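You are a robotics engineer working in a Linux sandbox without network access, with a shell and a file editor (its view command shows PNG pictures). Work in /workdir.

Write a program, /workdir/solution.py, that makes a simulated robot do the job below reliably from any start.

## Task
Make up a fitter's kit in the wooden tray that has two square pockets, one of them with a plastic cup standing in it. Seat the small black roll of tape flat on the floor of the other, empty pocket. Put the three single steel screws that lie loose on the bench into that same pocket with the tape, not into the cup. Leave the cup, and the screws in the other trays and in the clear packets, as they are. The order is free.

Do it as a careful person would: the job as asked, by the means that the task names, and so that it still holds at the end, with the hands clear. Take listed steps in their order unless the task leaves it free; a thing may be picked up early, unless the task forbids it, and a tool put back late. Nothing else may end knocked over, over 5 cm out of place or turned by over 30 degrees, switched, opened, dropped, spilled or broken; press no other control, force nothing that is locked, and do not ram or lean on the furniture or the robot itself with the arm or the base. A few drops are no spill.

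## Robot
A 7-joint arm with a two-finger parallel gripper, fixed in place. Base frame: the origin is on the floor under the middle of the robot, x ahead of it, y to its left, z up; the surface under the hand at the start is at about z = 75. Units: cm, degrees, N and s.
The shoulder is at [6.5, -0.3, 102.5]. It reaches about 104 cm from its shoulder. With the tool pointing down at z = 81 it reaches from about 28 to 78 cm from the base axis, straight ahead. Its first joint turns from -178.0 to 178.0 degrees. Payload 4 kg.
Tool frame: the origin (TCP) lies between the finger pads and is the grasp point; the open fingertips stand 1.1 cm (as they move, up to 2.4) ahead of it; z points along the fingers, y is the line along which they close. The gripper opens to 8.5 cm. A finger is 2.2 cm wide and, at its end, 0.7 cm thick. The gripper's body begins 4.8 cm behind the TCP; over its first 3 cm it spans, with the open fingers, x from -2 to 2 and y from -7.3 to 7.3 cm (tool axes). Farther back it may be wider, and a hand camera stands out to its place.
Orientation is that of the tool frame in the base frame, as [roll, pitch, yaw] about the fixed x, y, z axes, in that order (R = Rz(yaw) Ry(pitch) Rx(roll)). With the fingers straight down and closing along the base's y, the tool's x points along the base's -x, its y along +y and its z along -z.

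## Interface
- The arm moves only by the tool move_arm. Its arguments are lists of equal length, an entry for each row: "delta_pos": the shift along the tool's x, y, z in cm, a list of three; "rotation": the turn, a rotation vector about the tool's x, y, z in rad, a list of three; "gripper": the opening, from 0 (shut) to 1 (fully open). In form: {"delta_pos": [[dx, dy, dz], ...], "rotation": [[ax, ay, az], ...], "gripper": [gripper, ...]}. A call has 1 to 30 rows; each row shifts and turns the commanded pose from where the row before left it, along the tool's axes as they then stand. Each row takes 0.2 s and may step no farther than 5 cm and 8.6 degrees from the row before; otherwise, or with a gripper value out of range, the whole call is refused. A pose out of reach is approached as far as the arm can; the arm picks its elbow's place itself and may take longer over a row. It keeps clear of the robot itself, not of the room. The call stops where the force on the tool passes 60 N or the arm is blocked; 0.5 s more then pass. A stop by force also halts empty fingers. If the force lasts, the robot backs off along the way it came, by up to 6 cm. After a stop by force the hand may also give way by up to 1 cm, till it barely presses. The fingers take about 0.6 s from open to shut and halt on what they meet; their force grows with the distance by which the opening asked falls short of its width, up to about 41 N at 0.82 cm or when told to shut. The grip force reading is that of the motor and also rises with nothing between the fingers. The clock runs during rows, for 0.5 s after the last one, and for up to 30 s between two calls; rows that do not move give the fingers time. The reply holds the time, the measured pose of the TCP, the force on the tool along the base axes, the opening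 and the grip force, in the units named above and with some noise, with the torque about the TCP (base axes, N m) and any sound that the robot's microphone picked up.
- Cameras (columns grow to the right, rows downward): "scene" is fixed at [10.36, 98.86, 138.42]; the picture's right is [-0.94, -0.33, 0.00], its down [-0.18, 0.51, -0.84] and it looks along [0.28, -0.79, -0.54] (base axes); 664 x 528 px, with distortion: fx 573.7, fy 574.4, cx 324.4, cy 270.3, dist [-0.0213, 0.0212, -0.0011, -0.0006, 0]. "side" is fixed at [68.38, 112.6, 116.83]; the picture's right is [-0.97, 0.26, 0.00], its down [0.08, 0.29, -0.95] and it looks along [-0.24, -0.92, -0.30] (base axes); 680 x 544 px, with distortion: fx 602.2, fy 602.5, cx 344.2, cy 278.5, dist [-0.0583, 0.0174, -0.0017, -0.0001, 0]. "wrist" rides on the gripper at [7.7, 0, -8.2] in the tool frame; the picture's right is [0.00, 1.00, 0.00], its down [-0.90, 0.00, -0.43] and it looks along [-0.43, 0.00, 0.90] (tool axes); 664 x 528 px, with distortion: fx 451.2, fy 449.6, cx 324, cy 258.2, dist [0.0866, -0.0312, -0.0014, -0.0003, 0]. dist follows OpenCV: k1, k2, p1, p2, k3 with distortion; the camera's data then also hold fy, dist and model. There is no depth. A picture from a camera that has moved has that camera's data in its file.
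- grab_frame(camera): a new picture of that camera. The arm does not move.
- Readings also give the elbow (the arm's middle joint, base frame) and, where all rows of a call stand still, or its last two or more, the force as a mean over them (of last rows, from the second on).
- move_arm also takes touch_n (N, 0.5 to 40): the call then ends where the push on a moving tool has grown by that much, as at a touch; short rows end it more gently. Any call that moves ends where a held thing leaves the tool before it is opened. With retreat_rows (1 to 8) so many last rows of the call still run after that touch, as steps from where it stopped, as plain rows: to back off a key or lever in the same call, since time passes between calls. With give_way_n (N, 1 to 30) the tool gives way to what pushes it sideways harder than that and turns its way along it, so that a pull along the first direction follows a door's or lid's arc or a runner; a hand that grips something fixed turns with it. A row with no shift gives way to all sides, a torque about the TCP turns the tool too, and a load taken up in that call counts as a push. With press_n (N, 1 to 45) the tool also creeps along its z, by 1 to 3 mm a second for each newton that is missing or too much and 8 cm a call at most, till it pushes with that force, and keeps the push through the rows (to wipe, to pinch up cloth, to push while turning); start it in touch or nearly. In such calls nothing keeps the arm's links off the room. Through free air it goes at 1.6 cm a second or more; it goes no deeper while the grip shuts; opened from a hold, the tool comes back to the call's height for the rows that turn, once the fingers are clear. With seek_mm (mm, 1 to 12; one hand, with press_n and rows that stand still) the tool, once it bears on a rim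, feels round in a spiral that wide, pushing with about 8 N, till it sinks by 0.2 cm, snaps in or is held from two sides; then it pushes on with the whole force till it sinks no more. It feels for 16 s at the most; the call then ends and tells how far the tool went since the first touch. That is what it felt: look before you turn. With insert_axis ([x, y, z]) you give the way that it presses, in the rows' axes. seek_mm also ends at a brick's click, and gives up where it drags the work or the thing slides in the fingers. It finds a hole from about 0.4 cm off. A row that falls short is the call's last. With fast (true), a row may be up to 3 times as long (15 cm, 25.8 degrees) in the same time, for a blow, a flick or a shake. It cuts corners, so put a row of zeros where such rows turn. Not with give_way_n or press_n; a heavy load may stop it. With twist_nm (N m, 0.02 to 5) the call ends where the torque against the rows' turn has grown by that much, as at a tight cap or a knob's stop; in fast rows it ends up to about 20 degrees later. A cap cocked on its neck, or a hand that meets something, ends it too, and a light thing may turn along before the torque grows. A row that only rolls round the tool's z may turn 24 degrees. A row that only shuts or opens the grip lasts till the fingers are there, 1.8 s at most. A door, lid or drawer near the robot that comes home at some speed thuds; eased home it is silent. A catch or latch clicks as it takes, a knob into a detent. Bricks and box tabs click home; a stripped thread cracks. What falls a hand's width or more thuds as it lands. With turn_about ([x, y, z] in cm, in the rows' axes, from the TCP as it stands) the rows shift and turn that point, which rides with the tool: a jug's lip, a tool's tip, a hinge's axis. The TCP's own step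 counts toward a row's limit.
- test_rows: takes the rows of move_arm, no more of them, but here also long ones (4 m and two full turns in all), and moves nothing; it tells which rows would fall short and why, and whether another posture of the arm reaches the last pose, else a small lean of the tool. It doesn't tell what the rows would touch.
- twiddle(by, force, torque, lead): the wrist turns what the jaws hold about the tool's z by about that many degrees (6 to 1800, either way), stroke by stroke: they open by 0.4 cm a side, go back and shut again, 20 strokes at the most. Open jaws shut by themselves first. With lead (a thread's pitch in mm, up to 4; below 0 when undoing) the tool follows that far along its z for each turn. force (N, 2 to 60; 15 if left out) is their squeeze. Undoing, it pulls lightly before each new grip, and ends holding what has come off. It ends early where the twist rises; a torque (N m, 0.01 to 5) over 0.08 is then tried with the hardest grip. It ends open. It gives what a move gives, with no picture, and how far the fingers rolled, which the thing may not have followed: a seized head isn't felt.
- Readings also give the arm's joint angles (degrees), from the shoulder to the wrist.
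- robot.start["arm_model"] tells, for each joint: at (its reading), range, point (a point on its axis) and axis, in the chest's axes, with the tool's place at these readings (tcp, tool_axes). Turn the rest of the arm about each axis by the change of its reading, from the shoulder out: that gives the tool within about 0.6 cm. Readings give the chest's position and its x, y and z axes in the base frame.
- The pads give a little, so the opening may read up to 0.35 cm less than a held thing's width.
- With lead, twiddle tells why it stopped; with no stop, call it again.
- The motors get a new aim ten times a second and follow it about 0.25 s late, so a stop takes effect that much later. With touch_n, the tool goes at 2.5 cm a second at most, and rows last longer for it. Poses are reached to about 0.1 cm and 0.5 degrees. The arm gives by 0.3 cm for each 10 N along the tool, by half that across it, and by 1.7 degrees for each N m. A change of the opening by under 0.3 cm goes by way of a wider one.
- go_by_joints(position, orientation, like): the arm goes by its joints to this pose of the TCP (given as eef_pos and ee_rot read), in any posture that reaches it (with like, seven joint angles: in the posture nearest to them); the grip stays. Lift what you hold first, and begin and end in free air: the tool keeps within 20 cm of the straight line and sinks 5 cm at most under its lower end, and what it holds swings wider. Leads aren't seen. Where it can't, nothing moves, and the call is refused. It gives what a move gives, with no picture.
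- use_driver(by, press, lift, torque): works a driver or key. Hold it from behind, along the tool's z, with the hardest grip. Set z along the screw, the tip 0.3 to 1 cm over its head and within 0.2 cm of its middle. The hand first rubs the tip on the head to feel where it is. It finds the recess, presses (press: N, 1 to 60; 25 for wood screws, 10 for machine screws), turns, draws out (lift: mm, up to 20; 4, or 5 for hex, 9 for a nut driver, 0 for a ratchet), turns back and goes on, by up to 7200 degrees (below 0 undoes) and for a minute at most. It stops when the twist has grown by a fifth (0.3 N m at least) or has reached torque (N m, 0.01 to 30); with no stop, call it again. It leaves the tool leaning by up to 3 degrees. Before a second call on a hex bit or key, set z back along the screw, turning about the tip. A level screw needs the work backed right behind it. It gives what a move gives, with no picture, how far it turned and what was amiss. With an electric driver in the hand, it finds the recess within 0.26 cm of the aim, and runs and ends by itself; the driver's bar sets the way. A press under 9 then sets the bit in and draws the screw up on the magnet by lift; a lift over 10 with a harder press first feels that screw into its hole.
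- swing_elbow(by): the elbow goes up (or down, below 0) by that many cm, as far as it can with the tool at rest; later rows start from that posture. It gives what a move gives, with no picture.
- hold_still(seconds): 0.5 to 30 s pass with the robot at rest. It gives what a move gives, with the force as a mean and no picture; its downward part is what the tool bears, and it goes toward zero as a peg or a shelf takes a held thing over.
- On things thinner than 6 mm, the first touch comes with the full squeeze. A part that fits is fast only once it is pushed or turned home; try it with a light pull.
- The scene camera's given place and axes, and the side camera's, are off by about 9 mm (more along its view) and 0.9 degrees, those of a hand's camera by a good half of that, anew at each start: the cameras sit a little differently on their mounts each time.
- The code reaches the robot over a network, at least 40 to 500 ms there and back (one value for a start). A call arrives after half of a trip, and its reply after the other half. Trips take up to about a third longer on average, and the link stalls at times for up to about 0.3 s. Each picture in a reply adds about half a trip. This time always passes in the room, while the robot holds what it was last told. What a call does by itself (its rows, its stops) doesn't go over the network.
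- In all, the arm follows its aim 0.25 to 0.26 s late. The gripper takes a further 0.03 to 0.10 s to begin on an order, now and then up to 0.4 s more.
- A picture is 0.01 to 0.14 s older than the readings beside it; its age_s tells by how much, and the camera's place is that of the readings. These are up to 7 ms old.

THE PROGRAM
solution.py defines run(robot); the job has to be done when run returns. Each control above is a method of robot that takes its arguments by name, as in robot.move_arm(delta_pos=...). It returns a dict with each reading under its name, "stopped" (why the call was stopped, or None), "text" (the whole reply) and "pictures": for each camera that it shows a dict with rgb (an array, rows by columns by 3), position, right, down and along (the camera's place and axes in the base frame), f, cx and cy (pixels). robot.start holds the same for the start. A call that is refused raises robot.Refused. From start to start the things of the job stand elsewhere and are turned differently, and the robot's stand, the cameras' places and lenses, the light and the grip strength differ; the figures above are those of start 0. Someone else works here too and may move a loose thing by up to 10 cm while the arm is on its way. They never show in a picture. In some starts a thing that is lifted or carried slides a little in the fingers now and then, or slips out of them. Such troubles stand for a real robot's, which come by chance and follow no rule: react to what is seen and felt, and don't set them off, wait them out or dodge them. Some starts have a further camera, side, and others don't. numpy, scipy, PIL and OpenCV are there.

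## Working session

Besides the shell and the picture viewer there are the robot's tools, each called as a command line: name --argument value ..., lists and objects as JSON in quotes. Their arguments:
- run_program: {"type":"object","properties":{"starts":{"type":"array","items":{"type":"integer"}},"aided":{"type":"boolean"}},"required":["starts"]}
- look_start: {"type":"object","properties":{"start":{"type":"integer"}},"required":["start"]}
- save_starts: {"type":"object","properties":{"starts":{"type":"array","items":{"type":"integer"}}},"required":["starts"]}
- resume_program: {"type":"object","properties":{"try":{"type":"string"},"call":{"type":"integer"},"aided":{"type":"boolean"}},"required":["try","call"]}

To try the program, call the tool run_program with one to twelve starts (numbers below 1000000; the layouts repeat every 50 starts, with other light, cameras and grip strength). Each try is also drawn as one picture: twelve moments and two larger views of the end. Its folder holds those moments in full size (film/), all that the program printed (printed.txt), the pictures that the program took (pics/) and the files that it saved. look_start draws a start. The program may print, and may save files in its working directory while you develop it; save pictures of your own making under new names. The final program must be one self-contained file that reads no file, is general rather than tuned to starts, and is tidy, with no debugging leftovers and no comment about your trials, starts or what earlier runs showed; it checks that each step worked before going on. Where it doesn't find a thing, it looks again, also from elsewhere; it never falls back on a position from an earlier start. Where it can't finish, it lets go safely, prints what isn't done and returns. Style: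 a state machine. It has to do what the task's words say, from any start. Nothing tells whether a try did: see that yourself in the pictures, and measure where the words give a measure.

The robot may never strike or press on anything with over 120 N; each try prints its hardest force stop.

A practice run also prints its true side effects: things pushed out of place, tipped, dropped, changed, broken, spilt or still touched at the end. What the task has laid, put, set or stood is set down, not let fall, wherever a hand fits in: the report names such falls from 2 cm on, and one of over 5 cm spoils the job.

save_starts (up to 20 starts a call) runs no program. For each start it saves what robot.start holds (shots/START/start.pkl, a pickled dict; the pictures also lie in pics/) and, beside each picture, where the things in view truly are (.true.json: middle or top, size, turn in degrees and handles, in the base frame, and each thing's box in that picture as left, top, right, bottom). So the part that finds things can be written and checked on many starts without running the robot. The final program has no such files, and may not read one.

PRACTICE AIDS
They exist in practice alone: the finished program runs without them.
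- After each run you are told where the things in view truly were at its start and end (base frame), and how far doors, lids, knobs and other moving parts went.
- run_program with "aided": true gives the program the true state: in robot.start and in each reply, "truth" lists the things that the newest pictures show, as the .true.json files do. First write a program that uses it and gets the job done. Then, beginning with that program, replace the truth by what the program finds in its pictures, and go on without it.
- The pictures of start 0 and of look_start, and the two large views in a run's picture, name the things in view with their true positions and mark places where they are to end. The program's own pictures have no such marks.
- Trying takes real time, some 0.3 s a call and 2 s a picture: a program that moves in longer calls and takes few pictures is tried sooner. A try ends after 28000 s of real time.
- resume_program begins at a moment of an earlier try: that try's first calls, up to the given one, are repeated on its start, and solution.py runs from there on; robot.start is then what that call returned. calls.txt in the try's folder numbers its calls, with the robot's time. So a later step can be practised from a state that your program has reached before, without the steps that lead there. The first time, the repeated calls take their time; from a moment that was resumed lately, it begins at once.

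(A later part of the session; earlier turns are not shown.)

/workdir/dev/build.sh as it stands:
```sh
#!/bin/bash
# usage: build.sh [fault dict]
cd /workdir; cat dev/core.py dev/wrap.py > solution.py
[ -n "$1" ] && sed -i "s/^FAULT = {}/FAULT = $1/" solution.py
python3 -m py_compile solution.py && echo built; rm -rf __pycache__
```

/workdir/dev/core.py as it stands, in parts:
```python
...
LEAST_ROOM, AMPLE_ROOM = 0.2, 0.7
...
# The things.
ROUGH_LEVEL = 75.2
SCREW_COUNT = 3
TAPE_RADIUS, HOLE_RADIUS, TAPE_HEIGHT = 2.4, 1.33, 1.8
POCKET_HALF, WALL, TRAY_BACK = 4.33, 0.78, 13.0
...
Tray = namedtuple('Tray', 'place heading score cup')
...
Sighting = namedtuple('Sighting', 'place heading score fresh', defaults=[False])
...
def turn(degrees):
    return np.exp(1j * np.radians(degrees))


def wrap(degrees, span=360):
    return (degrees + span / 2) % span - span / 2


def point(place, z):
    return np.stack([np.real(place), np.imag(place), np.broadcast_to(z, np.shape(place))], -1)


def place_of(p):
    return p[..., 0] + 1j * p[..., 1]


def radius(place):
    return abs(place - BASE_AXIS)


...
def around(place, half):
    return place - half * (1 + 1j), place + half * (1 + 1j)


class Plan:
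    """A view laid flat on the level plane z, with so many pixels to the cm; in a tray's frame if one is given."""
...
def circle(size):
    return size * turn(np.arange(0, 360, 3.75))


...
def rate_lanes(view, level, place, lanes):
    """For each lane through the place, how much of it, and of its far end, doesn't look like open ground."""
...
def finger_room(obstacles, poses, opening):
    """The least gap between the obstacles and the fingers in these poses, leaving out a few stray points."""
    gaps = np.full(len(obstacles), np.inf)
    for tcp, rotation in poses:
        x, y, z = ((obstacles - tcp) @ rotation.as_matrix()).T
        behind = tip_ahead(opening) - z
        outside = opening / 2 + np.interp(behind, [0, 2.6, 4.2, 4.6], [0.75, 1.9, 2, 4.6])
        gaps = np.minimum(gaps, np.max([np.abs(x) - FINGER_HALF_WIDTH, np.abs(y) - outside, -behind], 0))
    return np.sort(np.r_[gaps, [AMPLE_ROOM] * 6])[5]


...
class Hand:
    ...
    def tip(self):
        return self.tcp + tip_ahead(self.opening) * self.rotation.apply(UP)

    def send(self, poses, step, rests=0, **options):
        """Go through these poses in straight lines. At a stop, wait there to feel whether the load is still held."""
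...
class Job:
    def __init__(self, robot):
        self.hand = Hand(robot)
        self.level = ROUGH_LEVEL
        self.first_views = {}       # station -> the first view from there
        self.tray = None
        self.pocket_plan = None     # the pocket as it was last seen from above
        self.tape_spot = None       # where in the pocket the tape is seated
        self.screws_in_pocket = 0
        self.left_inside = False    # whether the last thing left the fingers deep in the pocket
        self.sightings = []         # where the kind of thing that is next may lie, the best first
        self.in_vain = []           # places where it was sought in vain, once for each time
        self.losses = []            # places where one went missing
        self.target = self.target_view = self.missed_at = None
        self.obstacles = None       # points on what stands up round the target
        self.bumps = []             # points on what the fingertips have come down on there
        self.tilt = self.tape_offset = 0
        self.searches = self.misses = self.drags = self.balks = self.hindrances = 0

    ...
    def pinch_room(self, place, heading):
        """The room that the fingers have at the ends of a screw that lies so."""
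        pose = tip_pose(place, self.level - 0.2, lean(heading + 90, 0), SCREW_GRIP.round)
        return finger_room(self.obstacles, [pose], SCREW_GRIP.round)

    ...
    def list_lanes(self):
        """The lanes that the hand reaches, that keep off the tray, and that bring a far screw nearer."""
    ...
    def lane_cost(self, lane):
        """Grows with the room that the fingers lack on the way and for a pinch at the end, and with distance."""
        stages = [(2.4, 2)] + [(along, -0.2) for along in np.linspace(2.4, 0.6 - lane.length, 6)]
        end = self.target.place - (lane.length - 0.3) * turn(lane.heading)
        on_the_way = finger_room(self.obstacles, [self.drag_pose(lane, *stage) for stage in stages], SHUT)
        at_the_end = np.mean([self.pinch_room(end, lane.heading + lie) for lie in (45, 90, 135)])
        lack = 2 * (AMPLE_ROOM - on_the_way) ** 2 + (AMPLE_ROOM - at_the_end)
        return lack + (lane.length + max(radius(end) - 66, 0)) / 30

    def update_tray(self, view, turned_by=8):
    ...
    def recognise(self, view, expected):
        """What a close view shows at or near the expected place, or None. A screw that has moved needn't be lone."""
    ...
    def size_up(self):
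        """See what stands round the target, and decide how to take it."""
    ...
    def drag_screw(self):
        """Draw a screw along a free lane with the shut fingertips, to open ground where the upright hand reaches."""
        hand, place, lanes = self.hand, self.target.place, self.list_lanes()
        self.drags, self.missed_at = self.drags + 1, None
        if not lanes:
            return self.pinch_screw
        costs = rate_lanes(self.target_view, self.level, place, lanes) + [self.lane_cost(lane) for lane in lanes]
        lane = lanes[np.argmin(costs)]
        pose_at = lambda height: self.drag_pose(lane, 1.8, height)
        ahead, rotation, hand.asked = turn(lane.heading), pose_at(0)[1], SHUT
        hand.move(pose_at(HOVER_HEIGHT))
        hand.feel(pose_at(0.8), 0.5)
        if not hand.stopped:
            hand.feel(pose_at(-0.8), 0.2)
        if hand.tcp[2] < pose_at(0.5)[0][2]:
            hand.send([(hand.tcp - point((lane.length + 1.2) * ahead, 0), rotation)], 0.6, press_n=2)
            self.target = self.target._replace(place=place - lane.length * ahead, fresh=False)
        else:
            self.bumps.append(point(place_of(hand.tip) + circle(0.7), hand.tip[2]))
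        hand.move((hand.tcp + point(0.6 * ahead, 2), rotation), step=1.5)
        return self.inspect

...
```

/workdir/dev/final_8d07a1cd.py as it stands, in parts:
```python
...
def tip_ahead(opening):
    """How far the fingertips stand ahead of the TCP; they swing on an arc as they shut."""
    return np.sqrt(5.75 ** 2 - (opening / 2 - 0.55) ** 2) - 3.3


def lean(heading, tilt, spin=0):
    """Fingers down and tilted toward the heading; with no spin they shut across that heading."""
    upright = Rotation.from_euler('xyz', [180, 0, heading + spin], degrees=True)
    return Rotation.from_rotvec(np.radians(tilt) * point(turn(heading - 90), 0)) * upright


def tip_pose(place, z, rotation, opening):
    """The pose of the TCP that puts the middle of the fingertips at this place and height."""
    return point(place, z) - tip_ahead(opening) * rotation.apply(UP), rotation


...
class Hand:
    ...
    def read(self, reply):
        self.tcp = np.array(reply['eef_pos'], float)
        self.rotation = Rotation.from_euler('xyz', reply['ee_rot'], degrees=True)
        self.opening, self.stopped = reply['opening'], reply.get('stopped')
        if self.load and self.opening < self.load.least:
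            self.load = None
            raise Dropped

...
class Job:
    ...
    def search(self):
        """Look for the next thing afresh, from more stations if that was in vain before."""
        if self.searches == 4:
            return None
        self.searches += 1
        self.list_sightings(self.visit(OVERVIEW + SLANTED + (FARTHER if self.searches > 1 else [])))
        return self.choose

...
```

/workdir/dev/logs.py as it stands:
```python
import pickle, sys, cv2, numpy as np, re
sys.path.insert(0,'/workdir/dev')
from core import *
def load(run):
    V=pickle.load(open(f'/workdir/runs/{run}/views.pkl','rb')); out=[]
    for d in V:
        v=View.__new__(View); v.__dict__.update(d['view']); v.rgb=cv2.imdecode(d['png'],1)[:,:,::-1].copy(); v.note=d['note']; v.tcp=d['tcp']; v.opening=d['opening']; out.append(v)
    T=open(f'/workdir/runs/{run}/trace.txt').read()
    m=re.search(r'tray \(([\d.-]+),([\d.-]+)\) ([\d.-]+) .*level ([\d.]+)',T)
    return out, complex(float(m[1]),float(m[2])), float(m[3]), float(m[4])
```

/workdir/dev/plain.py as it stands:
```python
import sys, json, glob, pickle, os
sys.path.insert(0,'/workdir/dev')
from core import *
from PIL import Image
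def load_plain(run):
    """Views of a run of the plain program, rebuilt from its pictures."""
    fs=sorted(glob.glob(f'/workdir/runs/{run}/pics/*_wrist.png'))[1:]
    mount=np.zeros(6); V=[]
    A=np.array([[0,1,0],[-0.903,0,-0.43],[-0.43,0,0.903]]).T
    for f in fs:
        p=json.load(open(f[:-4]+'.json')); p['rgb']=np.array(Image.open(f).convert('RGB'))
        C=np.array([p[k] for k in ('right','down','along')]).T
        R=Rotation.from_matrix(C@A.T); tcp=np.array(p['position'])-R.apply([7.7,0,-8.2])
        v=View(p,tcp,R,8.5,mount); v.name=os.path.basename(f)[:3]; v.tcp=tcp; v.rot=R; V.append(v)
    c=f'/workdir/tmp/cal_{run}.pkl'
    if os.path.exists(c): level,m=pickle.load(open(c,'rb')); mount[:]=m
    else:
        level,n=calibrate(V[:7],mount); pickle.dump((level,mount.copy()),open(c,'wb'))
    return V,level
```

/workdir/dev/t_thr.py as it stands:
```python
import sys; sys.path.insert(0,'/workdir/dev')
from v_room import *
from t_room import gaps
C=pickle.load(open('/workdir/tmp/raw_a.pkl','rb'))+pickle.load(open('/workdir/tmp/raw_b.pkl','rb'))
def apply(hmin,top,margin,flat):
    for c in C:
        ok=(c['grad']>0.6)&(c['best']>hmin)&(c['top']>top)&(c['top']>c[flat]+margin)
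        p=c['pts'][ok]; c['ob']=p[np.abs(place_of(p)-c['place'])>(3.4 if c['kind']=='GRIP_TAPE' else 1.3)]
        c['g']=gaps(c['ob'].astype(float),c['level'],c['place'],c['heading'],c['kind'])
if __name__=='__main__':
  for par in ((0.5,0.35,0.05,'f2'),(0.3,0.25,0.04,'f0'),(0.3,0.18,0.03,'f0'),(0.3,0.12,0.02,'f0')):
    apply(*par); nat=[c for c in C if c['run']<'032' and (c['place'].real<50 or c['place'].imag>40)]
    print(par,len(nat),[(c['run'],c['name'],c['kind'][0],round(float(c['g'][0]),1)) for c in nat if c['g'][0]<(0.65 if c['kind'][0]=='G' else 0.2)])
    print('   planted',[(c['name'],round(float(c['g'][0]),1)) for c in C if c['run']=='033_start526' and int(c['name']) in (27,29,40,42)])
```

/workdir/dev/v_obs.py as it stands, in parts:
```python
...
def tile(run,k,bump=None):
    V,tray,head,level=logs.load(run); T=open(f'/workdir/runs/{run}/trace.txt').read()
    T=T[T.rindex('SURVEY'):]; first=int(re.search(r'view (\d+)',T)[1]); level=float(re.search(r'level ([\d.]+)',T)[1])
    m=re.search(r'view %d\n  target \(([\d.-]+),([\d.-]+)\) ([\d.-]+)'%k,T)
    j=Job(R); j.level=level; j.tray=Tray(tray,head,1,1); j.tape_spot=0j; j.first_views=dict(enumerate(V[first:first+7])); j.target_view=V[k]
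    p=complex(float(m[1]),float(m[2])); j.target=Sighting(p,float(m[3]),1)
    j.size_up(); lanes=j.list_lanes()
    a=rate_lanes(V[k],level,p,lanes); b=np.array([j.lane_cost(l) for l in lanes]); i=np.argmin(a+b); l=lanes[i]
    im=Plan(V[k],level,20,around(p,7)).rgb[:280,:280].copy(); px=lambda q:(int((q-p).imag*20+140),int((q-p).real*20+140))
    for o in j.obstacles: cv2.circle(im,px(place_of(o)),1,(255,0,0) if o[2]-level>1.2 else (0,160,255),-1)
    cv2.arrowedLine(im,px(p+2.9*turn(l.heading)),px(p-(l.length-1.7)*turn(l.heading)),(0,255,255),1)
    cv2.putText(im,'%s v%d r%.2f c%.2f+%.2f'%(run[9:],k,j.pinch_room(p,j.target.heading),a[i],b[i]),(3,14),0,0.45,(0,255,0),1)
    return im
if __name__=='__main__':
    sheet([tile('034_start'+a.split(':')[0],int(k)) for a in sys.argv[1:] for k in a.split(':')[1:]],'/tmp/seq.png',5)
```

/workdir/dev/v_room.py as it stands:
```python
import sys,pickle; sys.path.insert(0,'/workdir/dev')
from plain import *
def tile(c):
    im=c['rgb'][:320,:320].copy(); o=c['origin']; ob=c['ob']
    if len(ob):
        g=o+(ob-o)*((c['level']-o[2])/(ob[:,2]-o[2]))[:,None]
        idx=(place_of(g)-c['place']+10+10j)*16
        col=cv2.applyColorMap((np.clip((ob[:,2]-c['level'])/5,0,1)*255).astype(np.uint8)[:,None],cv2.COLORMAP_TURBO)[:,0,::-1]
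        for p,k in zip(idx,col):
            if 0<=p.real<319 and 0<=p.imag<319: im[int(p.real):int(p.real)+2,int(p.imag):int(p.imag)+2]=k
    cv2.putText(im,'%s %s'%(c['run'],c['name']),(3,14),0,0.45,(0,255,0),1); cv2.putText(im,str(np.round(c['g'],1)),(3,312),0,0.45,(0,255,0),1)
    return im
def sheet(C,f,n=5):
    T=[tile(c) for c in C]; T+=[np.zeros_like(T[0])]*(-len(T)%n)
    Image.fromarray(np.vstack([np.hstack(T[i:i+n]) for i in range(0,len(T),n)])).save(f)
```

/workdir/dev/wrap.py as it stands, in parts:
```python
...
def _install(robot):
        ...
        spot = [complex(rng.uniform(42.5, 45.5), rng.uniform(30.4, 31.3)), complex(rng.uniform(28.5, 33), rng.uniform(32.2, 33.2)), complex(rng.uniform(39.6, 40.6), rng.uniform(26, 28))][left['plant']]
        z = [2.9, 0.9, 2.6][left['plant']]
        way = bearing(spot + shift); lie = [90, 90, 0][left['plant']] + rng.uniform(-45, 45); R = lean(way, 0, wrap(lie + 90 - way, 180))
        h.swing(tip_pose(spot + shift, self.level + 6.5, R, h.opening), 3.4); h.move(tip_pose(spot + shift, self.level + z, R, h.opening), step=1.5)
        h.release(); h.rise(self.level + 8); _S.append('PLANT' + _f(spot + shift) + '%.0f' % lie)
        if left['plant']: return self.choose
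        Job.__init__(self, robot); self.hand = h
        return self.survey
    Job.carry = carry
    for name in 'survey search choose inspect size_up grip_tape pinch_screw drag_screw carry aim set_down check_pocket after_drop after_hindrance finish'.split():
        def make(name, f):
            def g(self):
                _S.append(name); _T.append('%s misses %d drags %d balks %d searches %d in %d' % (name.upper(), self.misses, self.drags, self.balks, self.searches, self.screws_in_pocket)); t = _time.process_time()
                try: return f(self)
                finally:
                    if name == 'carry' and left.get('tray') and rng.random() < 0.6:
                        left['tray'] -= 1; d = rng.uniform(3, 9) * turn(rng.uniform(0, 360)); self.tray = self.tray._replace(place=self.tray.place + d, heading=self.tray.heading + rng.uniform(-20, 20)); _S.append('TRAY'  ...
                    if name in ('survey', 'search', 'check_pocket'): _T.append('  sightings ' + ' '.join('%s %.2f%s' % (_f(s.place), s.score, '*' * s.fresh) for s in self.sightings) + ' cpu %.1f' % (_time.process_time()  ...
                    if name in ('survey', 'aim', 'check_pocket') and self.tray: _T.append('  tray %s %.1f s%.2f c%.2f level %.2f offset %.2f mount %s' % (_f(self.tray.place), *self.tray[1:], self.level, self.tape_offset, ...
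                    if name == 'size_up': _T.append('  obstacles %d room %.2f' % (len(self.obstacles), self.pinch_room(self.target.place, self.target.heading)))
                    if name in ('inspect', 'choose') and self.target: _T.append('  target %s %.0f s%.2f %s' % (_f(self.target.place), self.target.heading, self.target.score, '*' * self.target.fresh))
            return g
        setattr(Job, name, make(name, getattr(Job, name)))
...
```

```bash
cd /workdir; cat > dev/v_edge.py <<'EOF'
import sys,re; sys.path.insert(0,'/workdir/dev')
from plain import *
import core
class R: start=dict(eef_pos=[0,0,0],ee_rot=[180,0,180],opening=8)
def job(V,level,v,guess):
    j=Job(R); j.level=level; j.tray=Tray(81.5+7.7j,11,1,1); j.tape_spot=0j; j.first_views=dict(enumerate(V[:7])); j.target_view=v
    j.target=j.recognise(v,Sighting(guess,0,1)); j.size_up(); return j
def tile(j,S=30,H=8):
    p,level,v=j.target.place,j.level,j.target_view
    lanes=j.list_lanes(); a=rate_lanes(v,level,p,lanes); b=np.array([j.lane_cost(l) for l in lanes]); i=np.argmin(a+b); l=lanes[i]
    im=Plan(v,level,S,around(p,H)).rgb[:2*H*S,:2*H*S].copy(); px=lambda q:(int((q-p).imag*S+H*S),int((q-p).real*S+H*S))
    for o in j.obstacles: cv2.circle(im,px(place_of(o)),1,(255,0,0) if o[2]-level>1.2 else (0,160,255),-1)
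    cv2.arrowedLine(im,px(p+2.9*turn(l.heading)),px(p-(l.length-1.7)*turn(l.heading)),(0,255,255),1)
    cv2.putText(im,'r%.2f c%.2f+%.2f'%(j.pinch_room(p,j.target.heading),a[i],b[i]),(3,14),0,0.5,(0,255,0),1)
    return im,lanes,a,b
if __name__=='__main__':
    V,level=load_plain('038_start647'); print(level,[v.name for v in V])
    v=[v for v in V if v.name=='086'][0]; j=job(V,level,v,23.3+29.9j); im,lanes,a,b=tile(j)
    for i in np.argsort(a+b)[:6]: print(np.round(lanes[i],1),round(a[i],2),round(b[i],2))
    o=j.obstacles; near=o[np.abs(place_of(o)-j.target.place)<4.5]; print(len(near),np.round(np.percentile(near[:,2]-level,[5,25,50,75,95]),1))
    Image.fromarray(np.hstack([im,cv2.resize(v.rgb,(604,480)),Plan(V[1],level,30,around(j.target.place,8)).rgb[:480,:480]])).save('/tmp/a.png')
EOF
python3 dev/v_edge.py
```

```text
75.36287738999492 ['005', '009', '012', '016', '020', '023', '027', '031', '044', '055', '059', '073', '083', '086', '098', '111', '120', '124', '137', '146']
[135.   4.   0.] 0.19 0.23
[150.   4.   0.] 0.28 0.14
[135.    5.5   0. ] 0.17 0.26
[150.    5.5   0. ] 0.25 0.19
[165.   4.   0.] 0.35 0.14
[165.    5.5   0. ] 0.31 0.19
9 [0.8 0.8 1.  1.  1. ]
```

View /tmp/a.png

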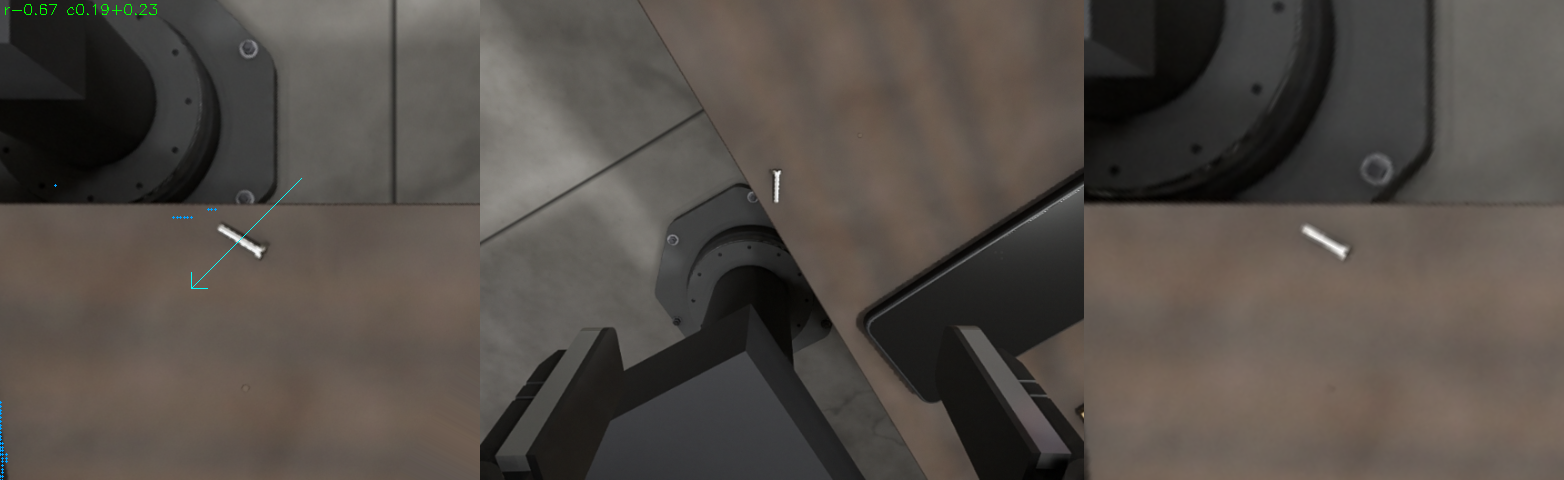

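```bash
cd /workdir; cat > dev/t_cnt.py <<'EOF'
import sys; sys.path.insert(0,'/workdir/dev')
from t_thr import *
C+=pickle.load(open('/workdir/tmp/raw_c.pkl','rb'))
def cnt(ob,level,place,heading):
    tcp,rot=tip_pose(place,level-0.2,lean(heading+90,0),2.9)
    x,y,z=((ob-tcp)@rot.as_matrix()).T; behind=tip_ahead(2.9)-z
    outside=1.45+np.interp(behind,[0,2.6,4.2,4.6],[0.75,1.9,2,4.6])
    return int((np.max([np.abs(x)-1.1,np.abs(y)-outside,-behind],0)<0.2).sum())
nat,pl=[],[]
for c in C:
    if c['kind']=='GRIP_TAPE': continue
    ok=(c['grad']>0.6)&(c['best']>0.3)&(c['top']>0.14+0.06*c['best'])&(c['top']>c['f0']+0.03)
    p=c['pts'][ok].astype(float); ob=p[np.abs(place_of(p)-c['place'])>1.3]
    n=cnt(ob,c['level'],c['place'],c['heading'])
    if n and not (c['run']=='035_start551' and int(c['name'])>25) and (c['place'].real<52 or c['place'].imag>42):
        (nat if c['run']<'032' else pl).append((c['run'][9:],c['name'],round(c['place'].real),round(c['place'].imag),n))
print('natural',nat); print('planted',[(a,b,n) for a,b,_,_,n in pl])
print('far near edge',sorted({(round(c['place'].real),round(c['place'].imag),int(c['run'][9:])%50) for c in C if c['kind']=='DRAG_SCREW' and c['place'].real<34}))
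EOF
python3 dev/t_cnt.py; cat dev/data.py | head -30; ls shots | wc -l
```

```text
natural [('48', '086', 44, 31, 123), ('48', '098', 44, 31, 82), ('48', '108', 42, 31, 3), ('369', '76', 46, 28, 45), ('369', '82', 42, 28, 66), ('27', '115', 36, 30, 31), ('27', '136', 34, 30, 18)]
planted [('148', '13', 137), ('148', '14', 8), ('98', '13', 149), ('98', '14', 1), ('526', '26', 89), ('526', '27', 90), ('526', '28', 99), ('526', '29', 117), ('526', '40', 1), ('526', '42', 30), ('526', '43', 5), ('537', '21', 107), ('537', '22', 11), ('537', '28', 126), ('198', '22', 126), ('198', '23', 11), ('198', '24', 15), ('520', '21', 139), ('520', '22', 3), ('520', '28', 22), ('520', '29', 31), ('520', '30', 154), ('520', '31', 134), ('520', '32', 56), ('520', '33', 37), ('520', '34', 24), ('520', '35', 9), ('534', '28', 136), ('534', '29', 39), ('534', '34', 197), ('551', '25', 264), ('553', '27', 130), ('553', '28', 15), ('556', '20', 147), ('556', '21', 13), ('556', '22', 13), ('546', '25', 78), ('526', '24', 157), ('526', '25', 61), ('526', '26', 58), ('526', '27', 51), ('526', '30', 118), ('526', '31', 147), ('526', '32', 123), ('526', '36', 22), ('526', '37', 6), ('526', '59', 6)]
far near edge [(32, 70, 8), (33, 66, 2), (33, 70, 5), (34, 70, 5)]
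import sys,pickle,glob; sys.path.insert(0,'dev')
import numpy as np
from scipy.spatial.transform import Rotation as Rot
import see
N=pickle.load(open('tmp/mounts2.pkl','rb'))
N['012_start5']=N['011_start5']=np.r_[0.14,-0.68,0.6,np.radians([0.14,0.07,-0.08])]
N['011_start1']=np.r_[-0.26,0.2,-0.42,np.radians([-0.33,0.09,-0.56])]
def views(run, mod=see):
    L=pickle.load(open(f'runs/{run}/log.pkl','rb'))
    for l in L: l['view']=mod.View(l['pic'],l['p'],Rot.from_matrix(l['R']),l['opening'],N[run])
    return L
RUNS=list(N)
20
```

```bash
cd /workdir; python3 - <<'EOF'
import glob,re,pickle,json,numpy as np
n=bad=0; F=[]
for f in glob.glob('runs/*/trace.txt'):
    L=open(f).read().split('\n')
    for i,l in enumerate(L):
        if "press_n" in l:
            n+=1
            if 'stopped' not in L[i-1]: bad+=1; print(f,L[i-1][:110])
            if 'stopped' in l: print('S',f,l[-90:])
            F.append(np.hypot(*eval(re.search(r'F (\[.*?\])',l)[1])[:2]))
print(n,bad,np.percentile(F,[50,90,100]).round(1))
out=[]
for f in sorted(glob.glob('runs/0[23][0-9]_*/pics/000_wrist.json')):
    p=json.load(open(f)); out.append((int(f.split('start')[1].split('/')[0])%50,round(p['position'][0]-7.7,0)))
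d={}
for k,x in out: d.setdefault(k,set()).add(x)
print({k:sorted(v) for k,v in sorted(d.items())})
s=pickle.load(open(sorted(glob.glob('shots/*/start.pkl'))[3],'rb')); print(s['eef_pos'],s['ee_rot'],s['pictures']['wrist']['position'])
print([(f.split('/')[1],pickle.load(open(f,'rb'))['eef_pos'][:2]) for f in sorted(glob.glob('shots/*/start.pkl'))])
EOF
```

```text
156 0 [2.1 3.8 5.8]
{0: [-9.0, 13.0, 25.0, 27.0, 30.0, 33.0], 1: [-4.0, 5.0, 17.0, 19.0], 2: [-1.0, 4.0, 30.0, 31.0], 3: [-10.0, 10.0, 11.0, 14.0, 23.0, 30.0], 4: [2.0, 7.0, 29.0], 5: [-5.0, -3.0, 24.0, 27.0, 31.0], 6: [8.0, 26.0], 7: [-3.0, 22.0, 26.0], 8: [-9.0, 5.0, 27.0], 9: [23.0, 30.0], 10: [12.0], 11: [15.0, 20.0, 30.0, 35.0], 12: [12.0, 19.0, 33.0], 13: [-4.0, 26.0, 31.0], 14: [8.0, 27.0, 35.0, 38.0], 15: [7.0, 9.0], 16: [29.0, 30.0, 32.0, 33.0], 17: [8.0, 12.0, 29.0, 30.0], 18: [-4.0, 14.0, 27.0, 30.0, 31.0], 19: [30.0, 32.0, 34.0], 20: [8.0, 30.0], 21: [37.0], 22: [-8.0, 8.0], 23: [32.0, 37.0], 24: [0.0], 25: [-12.0, -4.0], 26: [16.0, 35.0], 27: [19.0, 32.0], 28: [12.0, 30.0], 29: [30.0], 30: [2.0, 25.0], 31: [22.0, 32.0], 32: [12.0], 33: [6.0, 30.0], 34: [20.0, 21.0], 35: [-6.0, 17.0], 36: [6.0, 31.0], 37: [21.0, 26.0], 38: [30.0, 31.0], 39: [-9.0, 36.0], 40: [26.0, 29.0], 41: [25.0, 28.0], 42: [29.0], 43: [12.0, 28.0], 44: [22.0], 45: [37.0], 46: [-9.0, 33.0], 47: [-5.0, 28.0], 48: [11.0, 13.0, 18.0, 26.0, 28.0], 49: [30.0]}
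[17.93, 42.35, 108.42] [180.0, 0.0, 180.0] [ 10.29  42.34 116.59]
[('0', [26.61, 37.49]), ('1', [28.95, 31.58]), ('10', [45.56, 6.3]), ('11', [17.93, 42.35]), ('12', [47.33, 16.81]), ('13', [45.31, 7.69]), ('14', [53.56, 0.99]), ('15', [43.68, 14.37]), ('16', [45.3, -7.86]), ('17', [46.14, 8.57]), ('18', [44.52, 14.54]), ('19', [33.86, 31.1]), ('2', [23.16, 39.73]), ('3', [29.78, 22.99]), ('4', [46.44, -10.06]), ('5', [19.32, 41.72]), ('6', [42.89, 16.54]), ('7', [39.1, 24.18]), ('8', [50.43, 16.78]), ('9', [32.37, 33.79])]
```

```bash
cd /workdir; python3 - <<'EOF'
p='dev/core.py'; s=open(p).read()
def rep(a,b):
    global s
    assert s.count(a)==1,a
    s=s.replace(a,b)
rep("""ROUGH_LEVEL = 75.2
""","""ROUGH_LEVEL = 75.2
FRONT_STRIP = 32.0      # the bench's front edge lies somewhere short of this x
""")
rep("""    return np.sort(np.r_[gaps, [AMPLE_ROOM] * 6])[5]""","""    return np.sort(np.r_[gaps, [AMPLE_ROOM] * 15])[14]""")
rep('''        """Grows with the room that the fingers lack on the way and for a pinch at the end, and with distance."""''',
'''        """Grows with lack of room on the way and at the end, with distance, and toward the bench's front edge."""''')
rep("""        return lack + (lane.length + max(radius(end) - 66, 0)) / 30
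""","""        toward_edge = max(min(self.target.place.real, FRONT_STRIP) - end.real, 0)
        return lack + (lane.length + max(radius(end) - 66, 0)) / 30 + toward_edge / 4
""")
rep("""        if hand.tcp[2] < pose_at(0.5)[0][2]:
            hand.send([(hand.tcp - point((lane.length + 1.2) * ahead, 0), rotation)], 0.6, press_n=2)
""","""        if hand.stopped and hand.tcp[2] < pose_at(0.5)[0][2]:
            hand.send([(hand.tcp - point((lane.length + 1.2) * ahead, 0), rotation)], 0.6, press_n=2, touch_n=12)
""")
rep("""            self.bumps.append(point(place_of(hand.tip) + circle(0.7), hand.tip[2]))
""","""            self.bad_ground.append(point(place_of(hand.tip) + circle(0.7), self.level + 1))
""")
rep("""        self.bumps = []             # points on what the fingertips have come down on there
""","""        self.bad_ground = []        # points over spots there where the fingertips met something else, or nothing
""")
s=s.replace('self.bumps','self.bad_ground')
open(p,'w').write(s)
EOF
awk 'length>120' dev/core.py; cat > /tmp/b.py <<'EOF'
import sys; sys.path.insert(0,'/workdir/dev')
from v_edge import *
V,level=load_plain('038_start647'); v=[v for v in V if v.name=='086'][0]; j=job(V,level,v,23.3+29.9j); print(j.size_up().__name__, j.pinch_room(j.target.place,j.target.heading))
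EOF
python3 /tmp/b.py
python3 - <<'EOF'
p='/workdir/dev/wrap.py'; s=open(p).read()
if 'force_drag' not in s:
    s=s.replace("    Job.carry = carry\n","""    Job.carry = carry
    size0 = Job.size_up
    def force_drag(self):
        nxt = size0(self)
        return self.drag_screw if left.get('drag') and not self.tape_is_next and self.drags < left['drag'] else nxt
    Job.size_up = force_drag
""")
open(p,'w').write(s)
EOF
bash dev/build.sh "dict(drag=2)"
```

```text
pinch_screw 0.7
built
```

run_program --starts '[697,652,698]'

```text
start 697: the program ran to its end; ended at 298 s after 162 calls; force stops 0; side effects: screw was dropped, not set down; screw was let fall 5 cm into its place; picture: runs/042_start697/film.png
truly, at the start (base frame, cm): black insulating tape middle [40.7, 31.4, 75.9], turned -82.0 degrees; divided wooden tray near part top [81.5, 7.7, 75.7], turned 11.0 degrees; screw middle [35.4, 39.1, 75.2], turned 147.0 degrees; screw middle [29.9, 44.0, 75.2], turned 101.0 degrees; screw middle [23.3, 29.9, 75.2], turned 58.0 degrees; blanking plate middle [45.4, 22.4, 76.8], turned 180.0 degrees; earbud case lid middle [39.9, 8.2, 77.4], turned to -0.0 degrees (shut 0.0, open 100.0); blanking plate middle [51.8, 23.5, 78.2], turned -97.0 degrees; spare phone middle [31.4, 18.2, 75.5], turned -82.0 degrees; green bottle cap middle [49.1, 16.2, 76.2], turned -90.0 degrees; blanking plate middle [50.3, 22.7, 76.6], turned 37.0 degrees; blanking plate middle [50.6, 20.0, 76.5], turned -180.0 degrees; earbud case middle [39.9, 8.3, 76.0], turned -42.0 degrees; fennel sachet middle [50.5, 16.1, 75.4], its own corners [[46.4, 19.6, 75.4], [46.4, 12.6, 75.4], [54.5, 12.6, 75.4], [54.5, 19.6, 75.4]], 100% lying open; blanking plate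 middle [54.2, 23.9, 76.4], turned -97.0 degrees; blanking plate middle [57.6, 21.1, 77.4], turned 152.0 degrees
truly, at the end (base frame, cm): black insulating tape middle [80.1, 7.5, 76.6], turned -112.0 degrees; divided wooden tray near part top [81.5, 7.8, 75.7], turned 11.0 degrees; screw middle [83.7, 8.2, 75.9], turned 111.0 degrees; screw middle [84.2, 8.3, 75.9], turned 101.0 degrees; screw middle [80.8, 7.4, 75.9], turned 96.0 degrees; divided wooden tray middle [85.7, 8.6, 77.9], turned 11.0 degrees; plastic cup middle [90.4, 9.5, 79.5], turned -90.0 degrees; screw tray middle [79.8, 22.7, 77.9], turned -29.0 degrees; oil bottle cap middle [62.4, 10.5, 76.6], turned 111.0 degrees; clear wrapper middle [66.0, 19.4, 75.6], its own corners [[62.2, 19.5, 75.6], [66.6, 15.7, 76.4], [69.8, 19.1, 75.3], [65.3, 23.0, 76.2]], 100% lying open; blanking plate middle [98.3, 12.4, 76.5], turned 32.0 degrees; small oil bottle middle [60.3, 9.6, 76.5], turned 111.0 degrees; pink string middle [62.2, 14.1, 75.4]; blanking plate middle [100.5, 5.8, 76.1], turned 149.0 degrees; blanking plate middle [100.4, 10.3, 75.5], turned 8.0 degrees; piano switch rocker middle [72.5, 29.2, 76.6], turned to -0.0 degrees (shut 0.0, open 10.0)
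truly, parts that move: earbud case lid turns from 0 (shut) to 100 (open) degrees: -0 at the start, -0 to -0 on the way, -0 at the end; piano switch rocker turns from 0 (shut) to 10 (open) degrees: 0 at the start, 0 to 0 on the way, 0 at the end; piano switch rocker turns from 0 (shut) to 10 (open) degrees: 0 at the start, 0 to 0 on the way, 0 at the end; piano switch rocker turns from 0 (shut) to 10 (open) degrees: 0 at the start, 0 to 0 on the way, -0 at the end; piano switch rocker turns from 0 (shut) to 10 (open) degrees: -0 at the start, -0 to -0 on the way, -0 at the end
Not set down: a screw slipped and fell into the pocket.
V | i  T c a s k | i  d i  d i  p c a s k | i  d i  d i  p c a s DROP k | i  d i  d i  p c a s k | .

start 652: the program ran to its end; ended at 379 s after 188 calls; force stops 0; side effects: none; picture: runs/042_start652/film.png
truly, at the start (base frame, cm): black insulating tape middle [41.1, 60.2, 75.9], turned -136.0 degrees; screw middle [40.7, 66.5, 75.2], turned 170.0 degrees; screw middle [42.7, 78.2, 75.2], turned 117.0 degrees; screw middle [43.2, 53.7, 75.2], turned 90.0 degrees; earbud case lid middle [44.9, 18.2, 77.4], turned to -0.0 degrees (shut 0.0, open 100.0); earbud case middle [44.9, 18.3, 76.0], turned -42.0 degrees; black phone middle [54.9, 15.1, 75.9], turned -71.0 degrees; spare phone middle [36.4, 28.2, 75.5], turned -82.0 degrees; green bottle cap middle [54.1, 26.2, 76.2], turned -90.0 degrees; blanking plate middle [50.4, 32.4, 76.8], turned 180.0 degrees; fennel sachet middle [55.5, 26.1, 75.4], its own corners [[51.4, 29.6, 75.4], [51.4, 22.6, 75.4], [59.5, 22.6, 75.4], [59.5, 29.6, 75.4]], 100% lying open; blanking plate middle [55.6, 30.0, 76.5], turned -180.0 degrees; blanking plate middle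 [56.8, 33.5, 78.2], turned -97.0 degrees; blanking plate middle [55.3, 32.7, 76.6], turned 37.0 degrees; small oil bottle middle [65.3, 19.6, 76.5], turned 111.0 degrees; blanking plate middle [62.6, 31.1, 77.4], turned 152.0 degrees
truly, at the end (base frame, cm): black insulating tape middle [85.0, 17.0, 76.6], turned 177.0 degrees; divided wooden tray near part top [86.5, 17.4, 75.7], turned 12.0 degrees; screw middle [88.1, 17.4, 75.9], turned 129.0 degrees; screw middle [89.0, 17.9, 75.9], turned 103.0 degrees; screw middle [89.5, 18.0, 75.9], turned -78.0 degrees; divided wooden tray middle [90.7, 18.3, 77.9], turned 12.0 degrees; plastic cup middle [95.4, 19.2, 79.5], turned -89.0 degrees; screw tray middle [84.8, 32.7, 77.9], turned -29.0 degrees; oil bottle cap middle [67.4, 20.5, 76.6], turned 111.0 degrees; clear wrapper middle [71.0, 29.4, 75.6], its own corners [[67.2, 29.5, 75.6], [71.6, 25.7, 76.4], [74.8, 29.1, 75.3], [70.3, 33.0, 76.2]], 100% lying open; blanking plate middle [103.3, 22.4, 76.5], turned 32.0 degrees; small oil bottle middle [65.3, 19.6, 76.5], turned 111.0 degrees; pink string middle [67.2, 24.1, 75.4]; blanking plate middle [105.5, 15.8, 76.1], turned 149.0 degrees; blanking plate middle [105.4, 20.3, 75.5], turned 8.0 degrees; blanking plate middle [107.4, 18.2, 76.5], turned -32.0 degrees
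truly, parts that move: earbud case lid turns from 0 (shut) to 100 (open) degrees: -0 at the start, -0 to -0 on the way, -0 at the end; piano switch rocker turns from 0 (shut) to 10 (open) degrees: 0 at the start, 0 to 0 on the way, 0 at the end; piano switch rocker turns from 0 (shut) to 10 (open) degrees: 0 at the start, 0 to 0 on the way, 0 at the end; piano switch rocker turns from 0 (shut) to 10 (open) degrees: 0 at the start, 0 to 0 on the way, 0 at the end; piano switch rocker turns from 0 (shut) to 10 (open) degrees: 0 at the start, 0 to 0 on the way, 0 at the end
V | i  T c a s k | i  d i  d i  d i  d i  p c a s k | i  d i  d i  p c a s k | i  d i  d i  p c a s k | .

start 698: the program ran to its end; ended at 322 s after 168 calls; force stops 0; side effects: none; picture: runs/042_start698/film.png
truly, at the start (base frame, cm): black insulating tape middle [33.3, 46.7, 75.9], turned -99.0 degrees; screw middle [37.6, 48.2, 75.2], turned -96.0 degrees; screw middle [23.2, 43.5, 75.2], turned 66.0 degrees; screw middle [44.4, 30.9, 75.2], turned -80.0 degrees; spare phone middle [31.4, 23.2, 75.5], turned -82.0 degrees; blanking plate middle [45.4, 27.4, 76.8], turned 180.0 degrees
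truly, at the end (base frame, cm): black insulating tape middle [79.6, 11.9, 76.6], turned -147.0 degrees; divided wooden tray near part top [81.4, 12.3, 75.7], turned 12.0 degrees; screw middle [84.3, 13.0, 75.9], turned -77.0 degrees; screw middle [83.1, 12.6, 75.9], turned 99.0 degrees; screw middle [83.8, 12.7, 75.9], turned -85.0 degrees; divided wooden tray middle [85.7, 13.2, 77.9], turned 12.0 degrees; plastic cup middle [90.3, 14.1, 79.5], turned -89.0 degrees; screw tray middle [79.8, 27.7, 77.9], turned -29.0 degrees; oil bottle cap middle [62.4, 15.5, 76.6], turned 111.0 degrees; clear wrapper middle [66.0, 24.4, 75.6], its own corners [[62.2, 24.5, 75.6], [66.6, 20.7, 76.4], [69.8, 24.1, 75.3], [65.3, 28.0, 76.2]], 100% lying open; blanking plate middle [98.3, 17.4, 76.5], turned 32.0 degrees; small oil bottle middle [60.3, 14.6, 76.5], turned 111.0 degrees; pink string middle [62.2, 19.1, 75.4]; blanking plate middle [100.5, 10.8, 76.1], turned 149.0 degrees; blanking plate middle [100.4, 15.3, 75.5], turned 8.0 degrees; blanking plate middle [102.4, 13.2, 76.5], turned -32.0 degrees
truly, parts that move: piano switch rocker turns from 0 (shut) to 10 (open) degrees: 0 at the start, 0 to 0 on the way, 0 at the end; piano switch rocker turns from 0 (shut) to 10 (open) degrees: 0 at the start, 0 to 0 on the way, 0 at the end; earbud case lid turns from 0 (shut) to 100 (open) degrees: -0 at the start, -0 to -0 on the way, -0 at the end; piano switch rocker turns from 0 (shut) to 10 (open) degrees: -0 at the start, -0 to -0 on the way, 0 at the end
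V | i  T c a s k | i  d i  d i  p c a s k | i  d i  d i  p c a s k | i  d i  d i  p c a s k | .
```

```bash
cd /workdir; awk '/^CARRY/{n++} n==3' runs/042_start697/trace.txt | head -16 | cut -c1-230; echo; grep -h press_n runs/042_*/trace.txt | cut -c1-200 | awk '{print $1,$(NF>22?23:NF)}' | tr '\n' ';'; grep -c "press_n.*stopped" runs/042_*/trace.txt; python3 dev/v_seq.py 042_start697:3:6 042_start698:0:9 042_start652:0:2
```

```text
CARRY misses 0 drags 2 balks 0 searches 0 in 1
   t210 tip [24.81 30.17 82.84] err 0.11 F [-0.3, 0.6, 0.2] open 1.83/6N j [ 67  23  12 120  -7  37  42]  
   t212 tip [39.53 54.36 82.65] err 0.36 F [-0.2, 0.1, 0.1] open 1.83/6N j [ 69  46  19  79 -20  45  14]  
   t216 tip [70.1   5.58 82.73] err 0.49 F [-0.2, 0.1, -0.7] open 1.74/5N j [ 18  47  27  78 -31  48  29]  
AIM misses 0 drags 2 balks 0 searches 0 in 1
   t218 tip [70.5   5.53 85.61] err 0.18 F [0.3, 0.1, -0.4] open 1.74/4N j [  8  36   8 103 -57  11  61]  
   view 18
  tray (81.38,7.67) 11.1 s0.74 c0.00 level 75.26 offset -0.50 mount 
SET_DOWN misses 0 drags 2 balks 0 searches 0 in 1
   t222 tip [80.47  7.35 80.11] err 3.22 F [0.2, -0.2, -1.4] open 1.63/0N j [ 16  64  32  48 -34  62  21]  stopped in row 9: the held thing left the tool; th
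AFTER_DROP misses 0 drags 2 balks 0 searches 0 in 1
   t223 tip [80.51  7.18 83.01] err 0.22 F [-0.4, 0.1, 0.9] open 1.63/0N j [ 15  62  32  46 -33  65  20]  
CHECK_POCKET misses 0 drags 2 balks 0 searches 0 in 1
   t224 tip [80.48  7.35 85.43] err 0.21 F [-0.2, 0.1, 0.2] open 1.63/0N j [ 15  61  32  43 -32  68  19]  
   t225 tip [79.91  7.36 88.17] err 0.11 F [1.0, -0.3, 0.3] open 8.54/0N j [ 17  49  26  72 -39  37  33]  
   view 19

t118 {'press_n':;t136 2,;t156 2,;t172 2,;t238 {'press_n':;t256 {'press_n':;t321 2,;t337 2,;t108 {'press_n':;t123 {'press_n':;t176 {'press_n':;t193 {'press_n':;t242 {'press_n':;t259 {'press_n':;t113 {'press_n':;t129 {'press_n':;t187 {'press_n':;t205 {'press_n':;t260 {'press_n':;t277 {'press_n':;runs/042_start652/trace.txt:1
runs/042_start697/trace.txt:0
runs/042_start698/trace.txt:0
```

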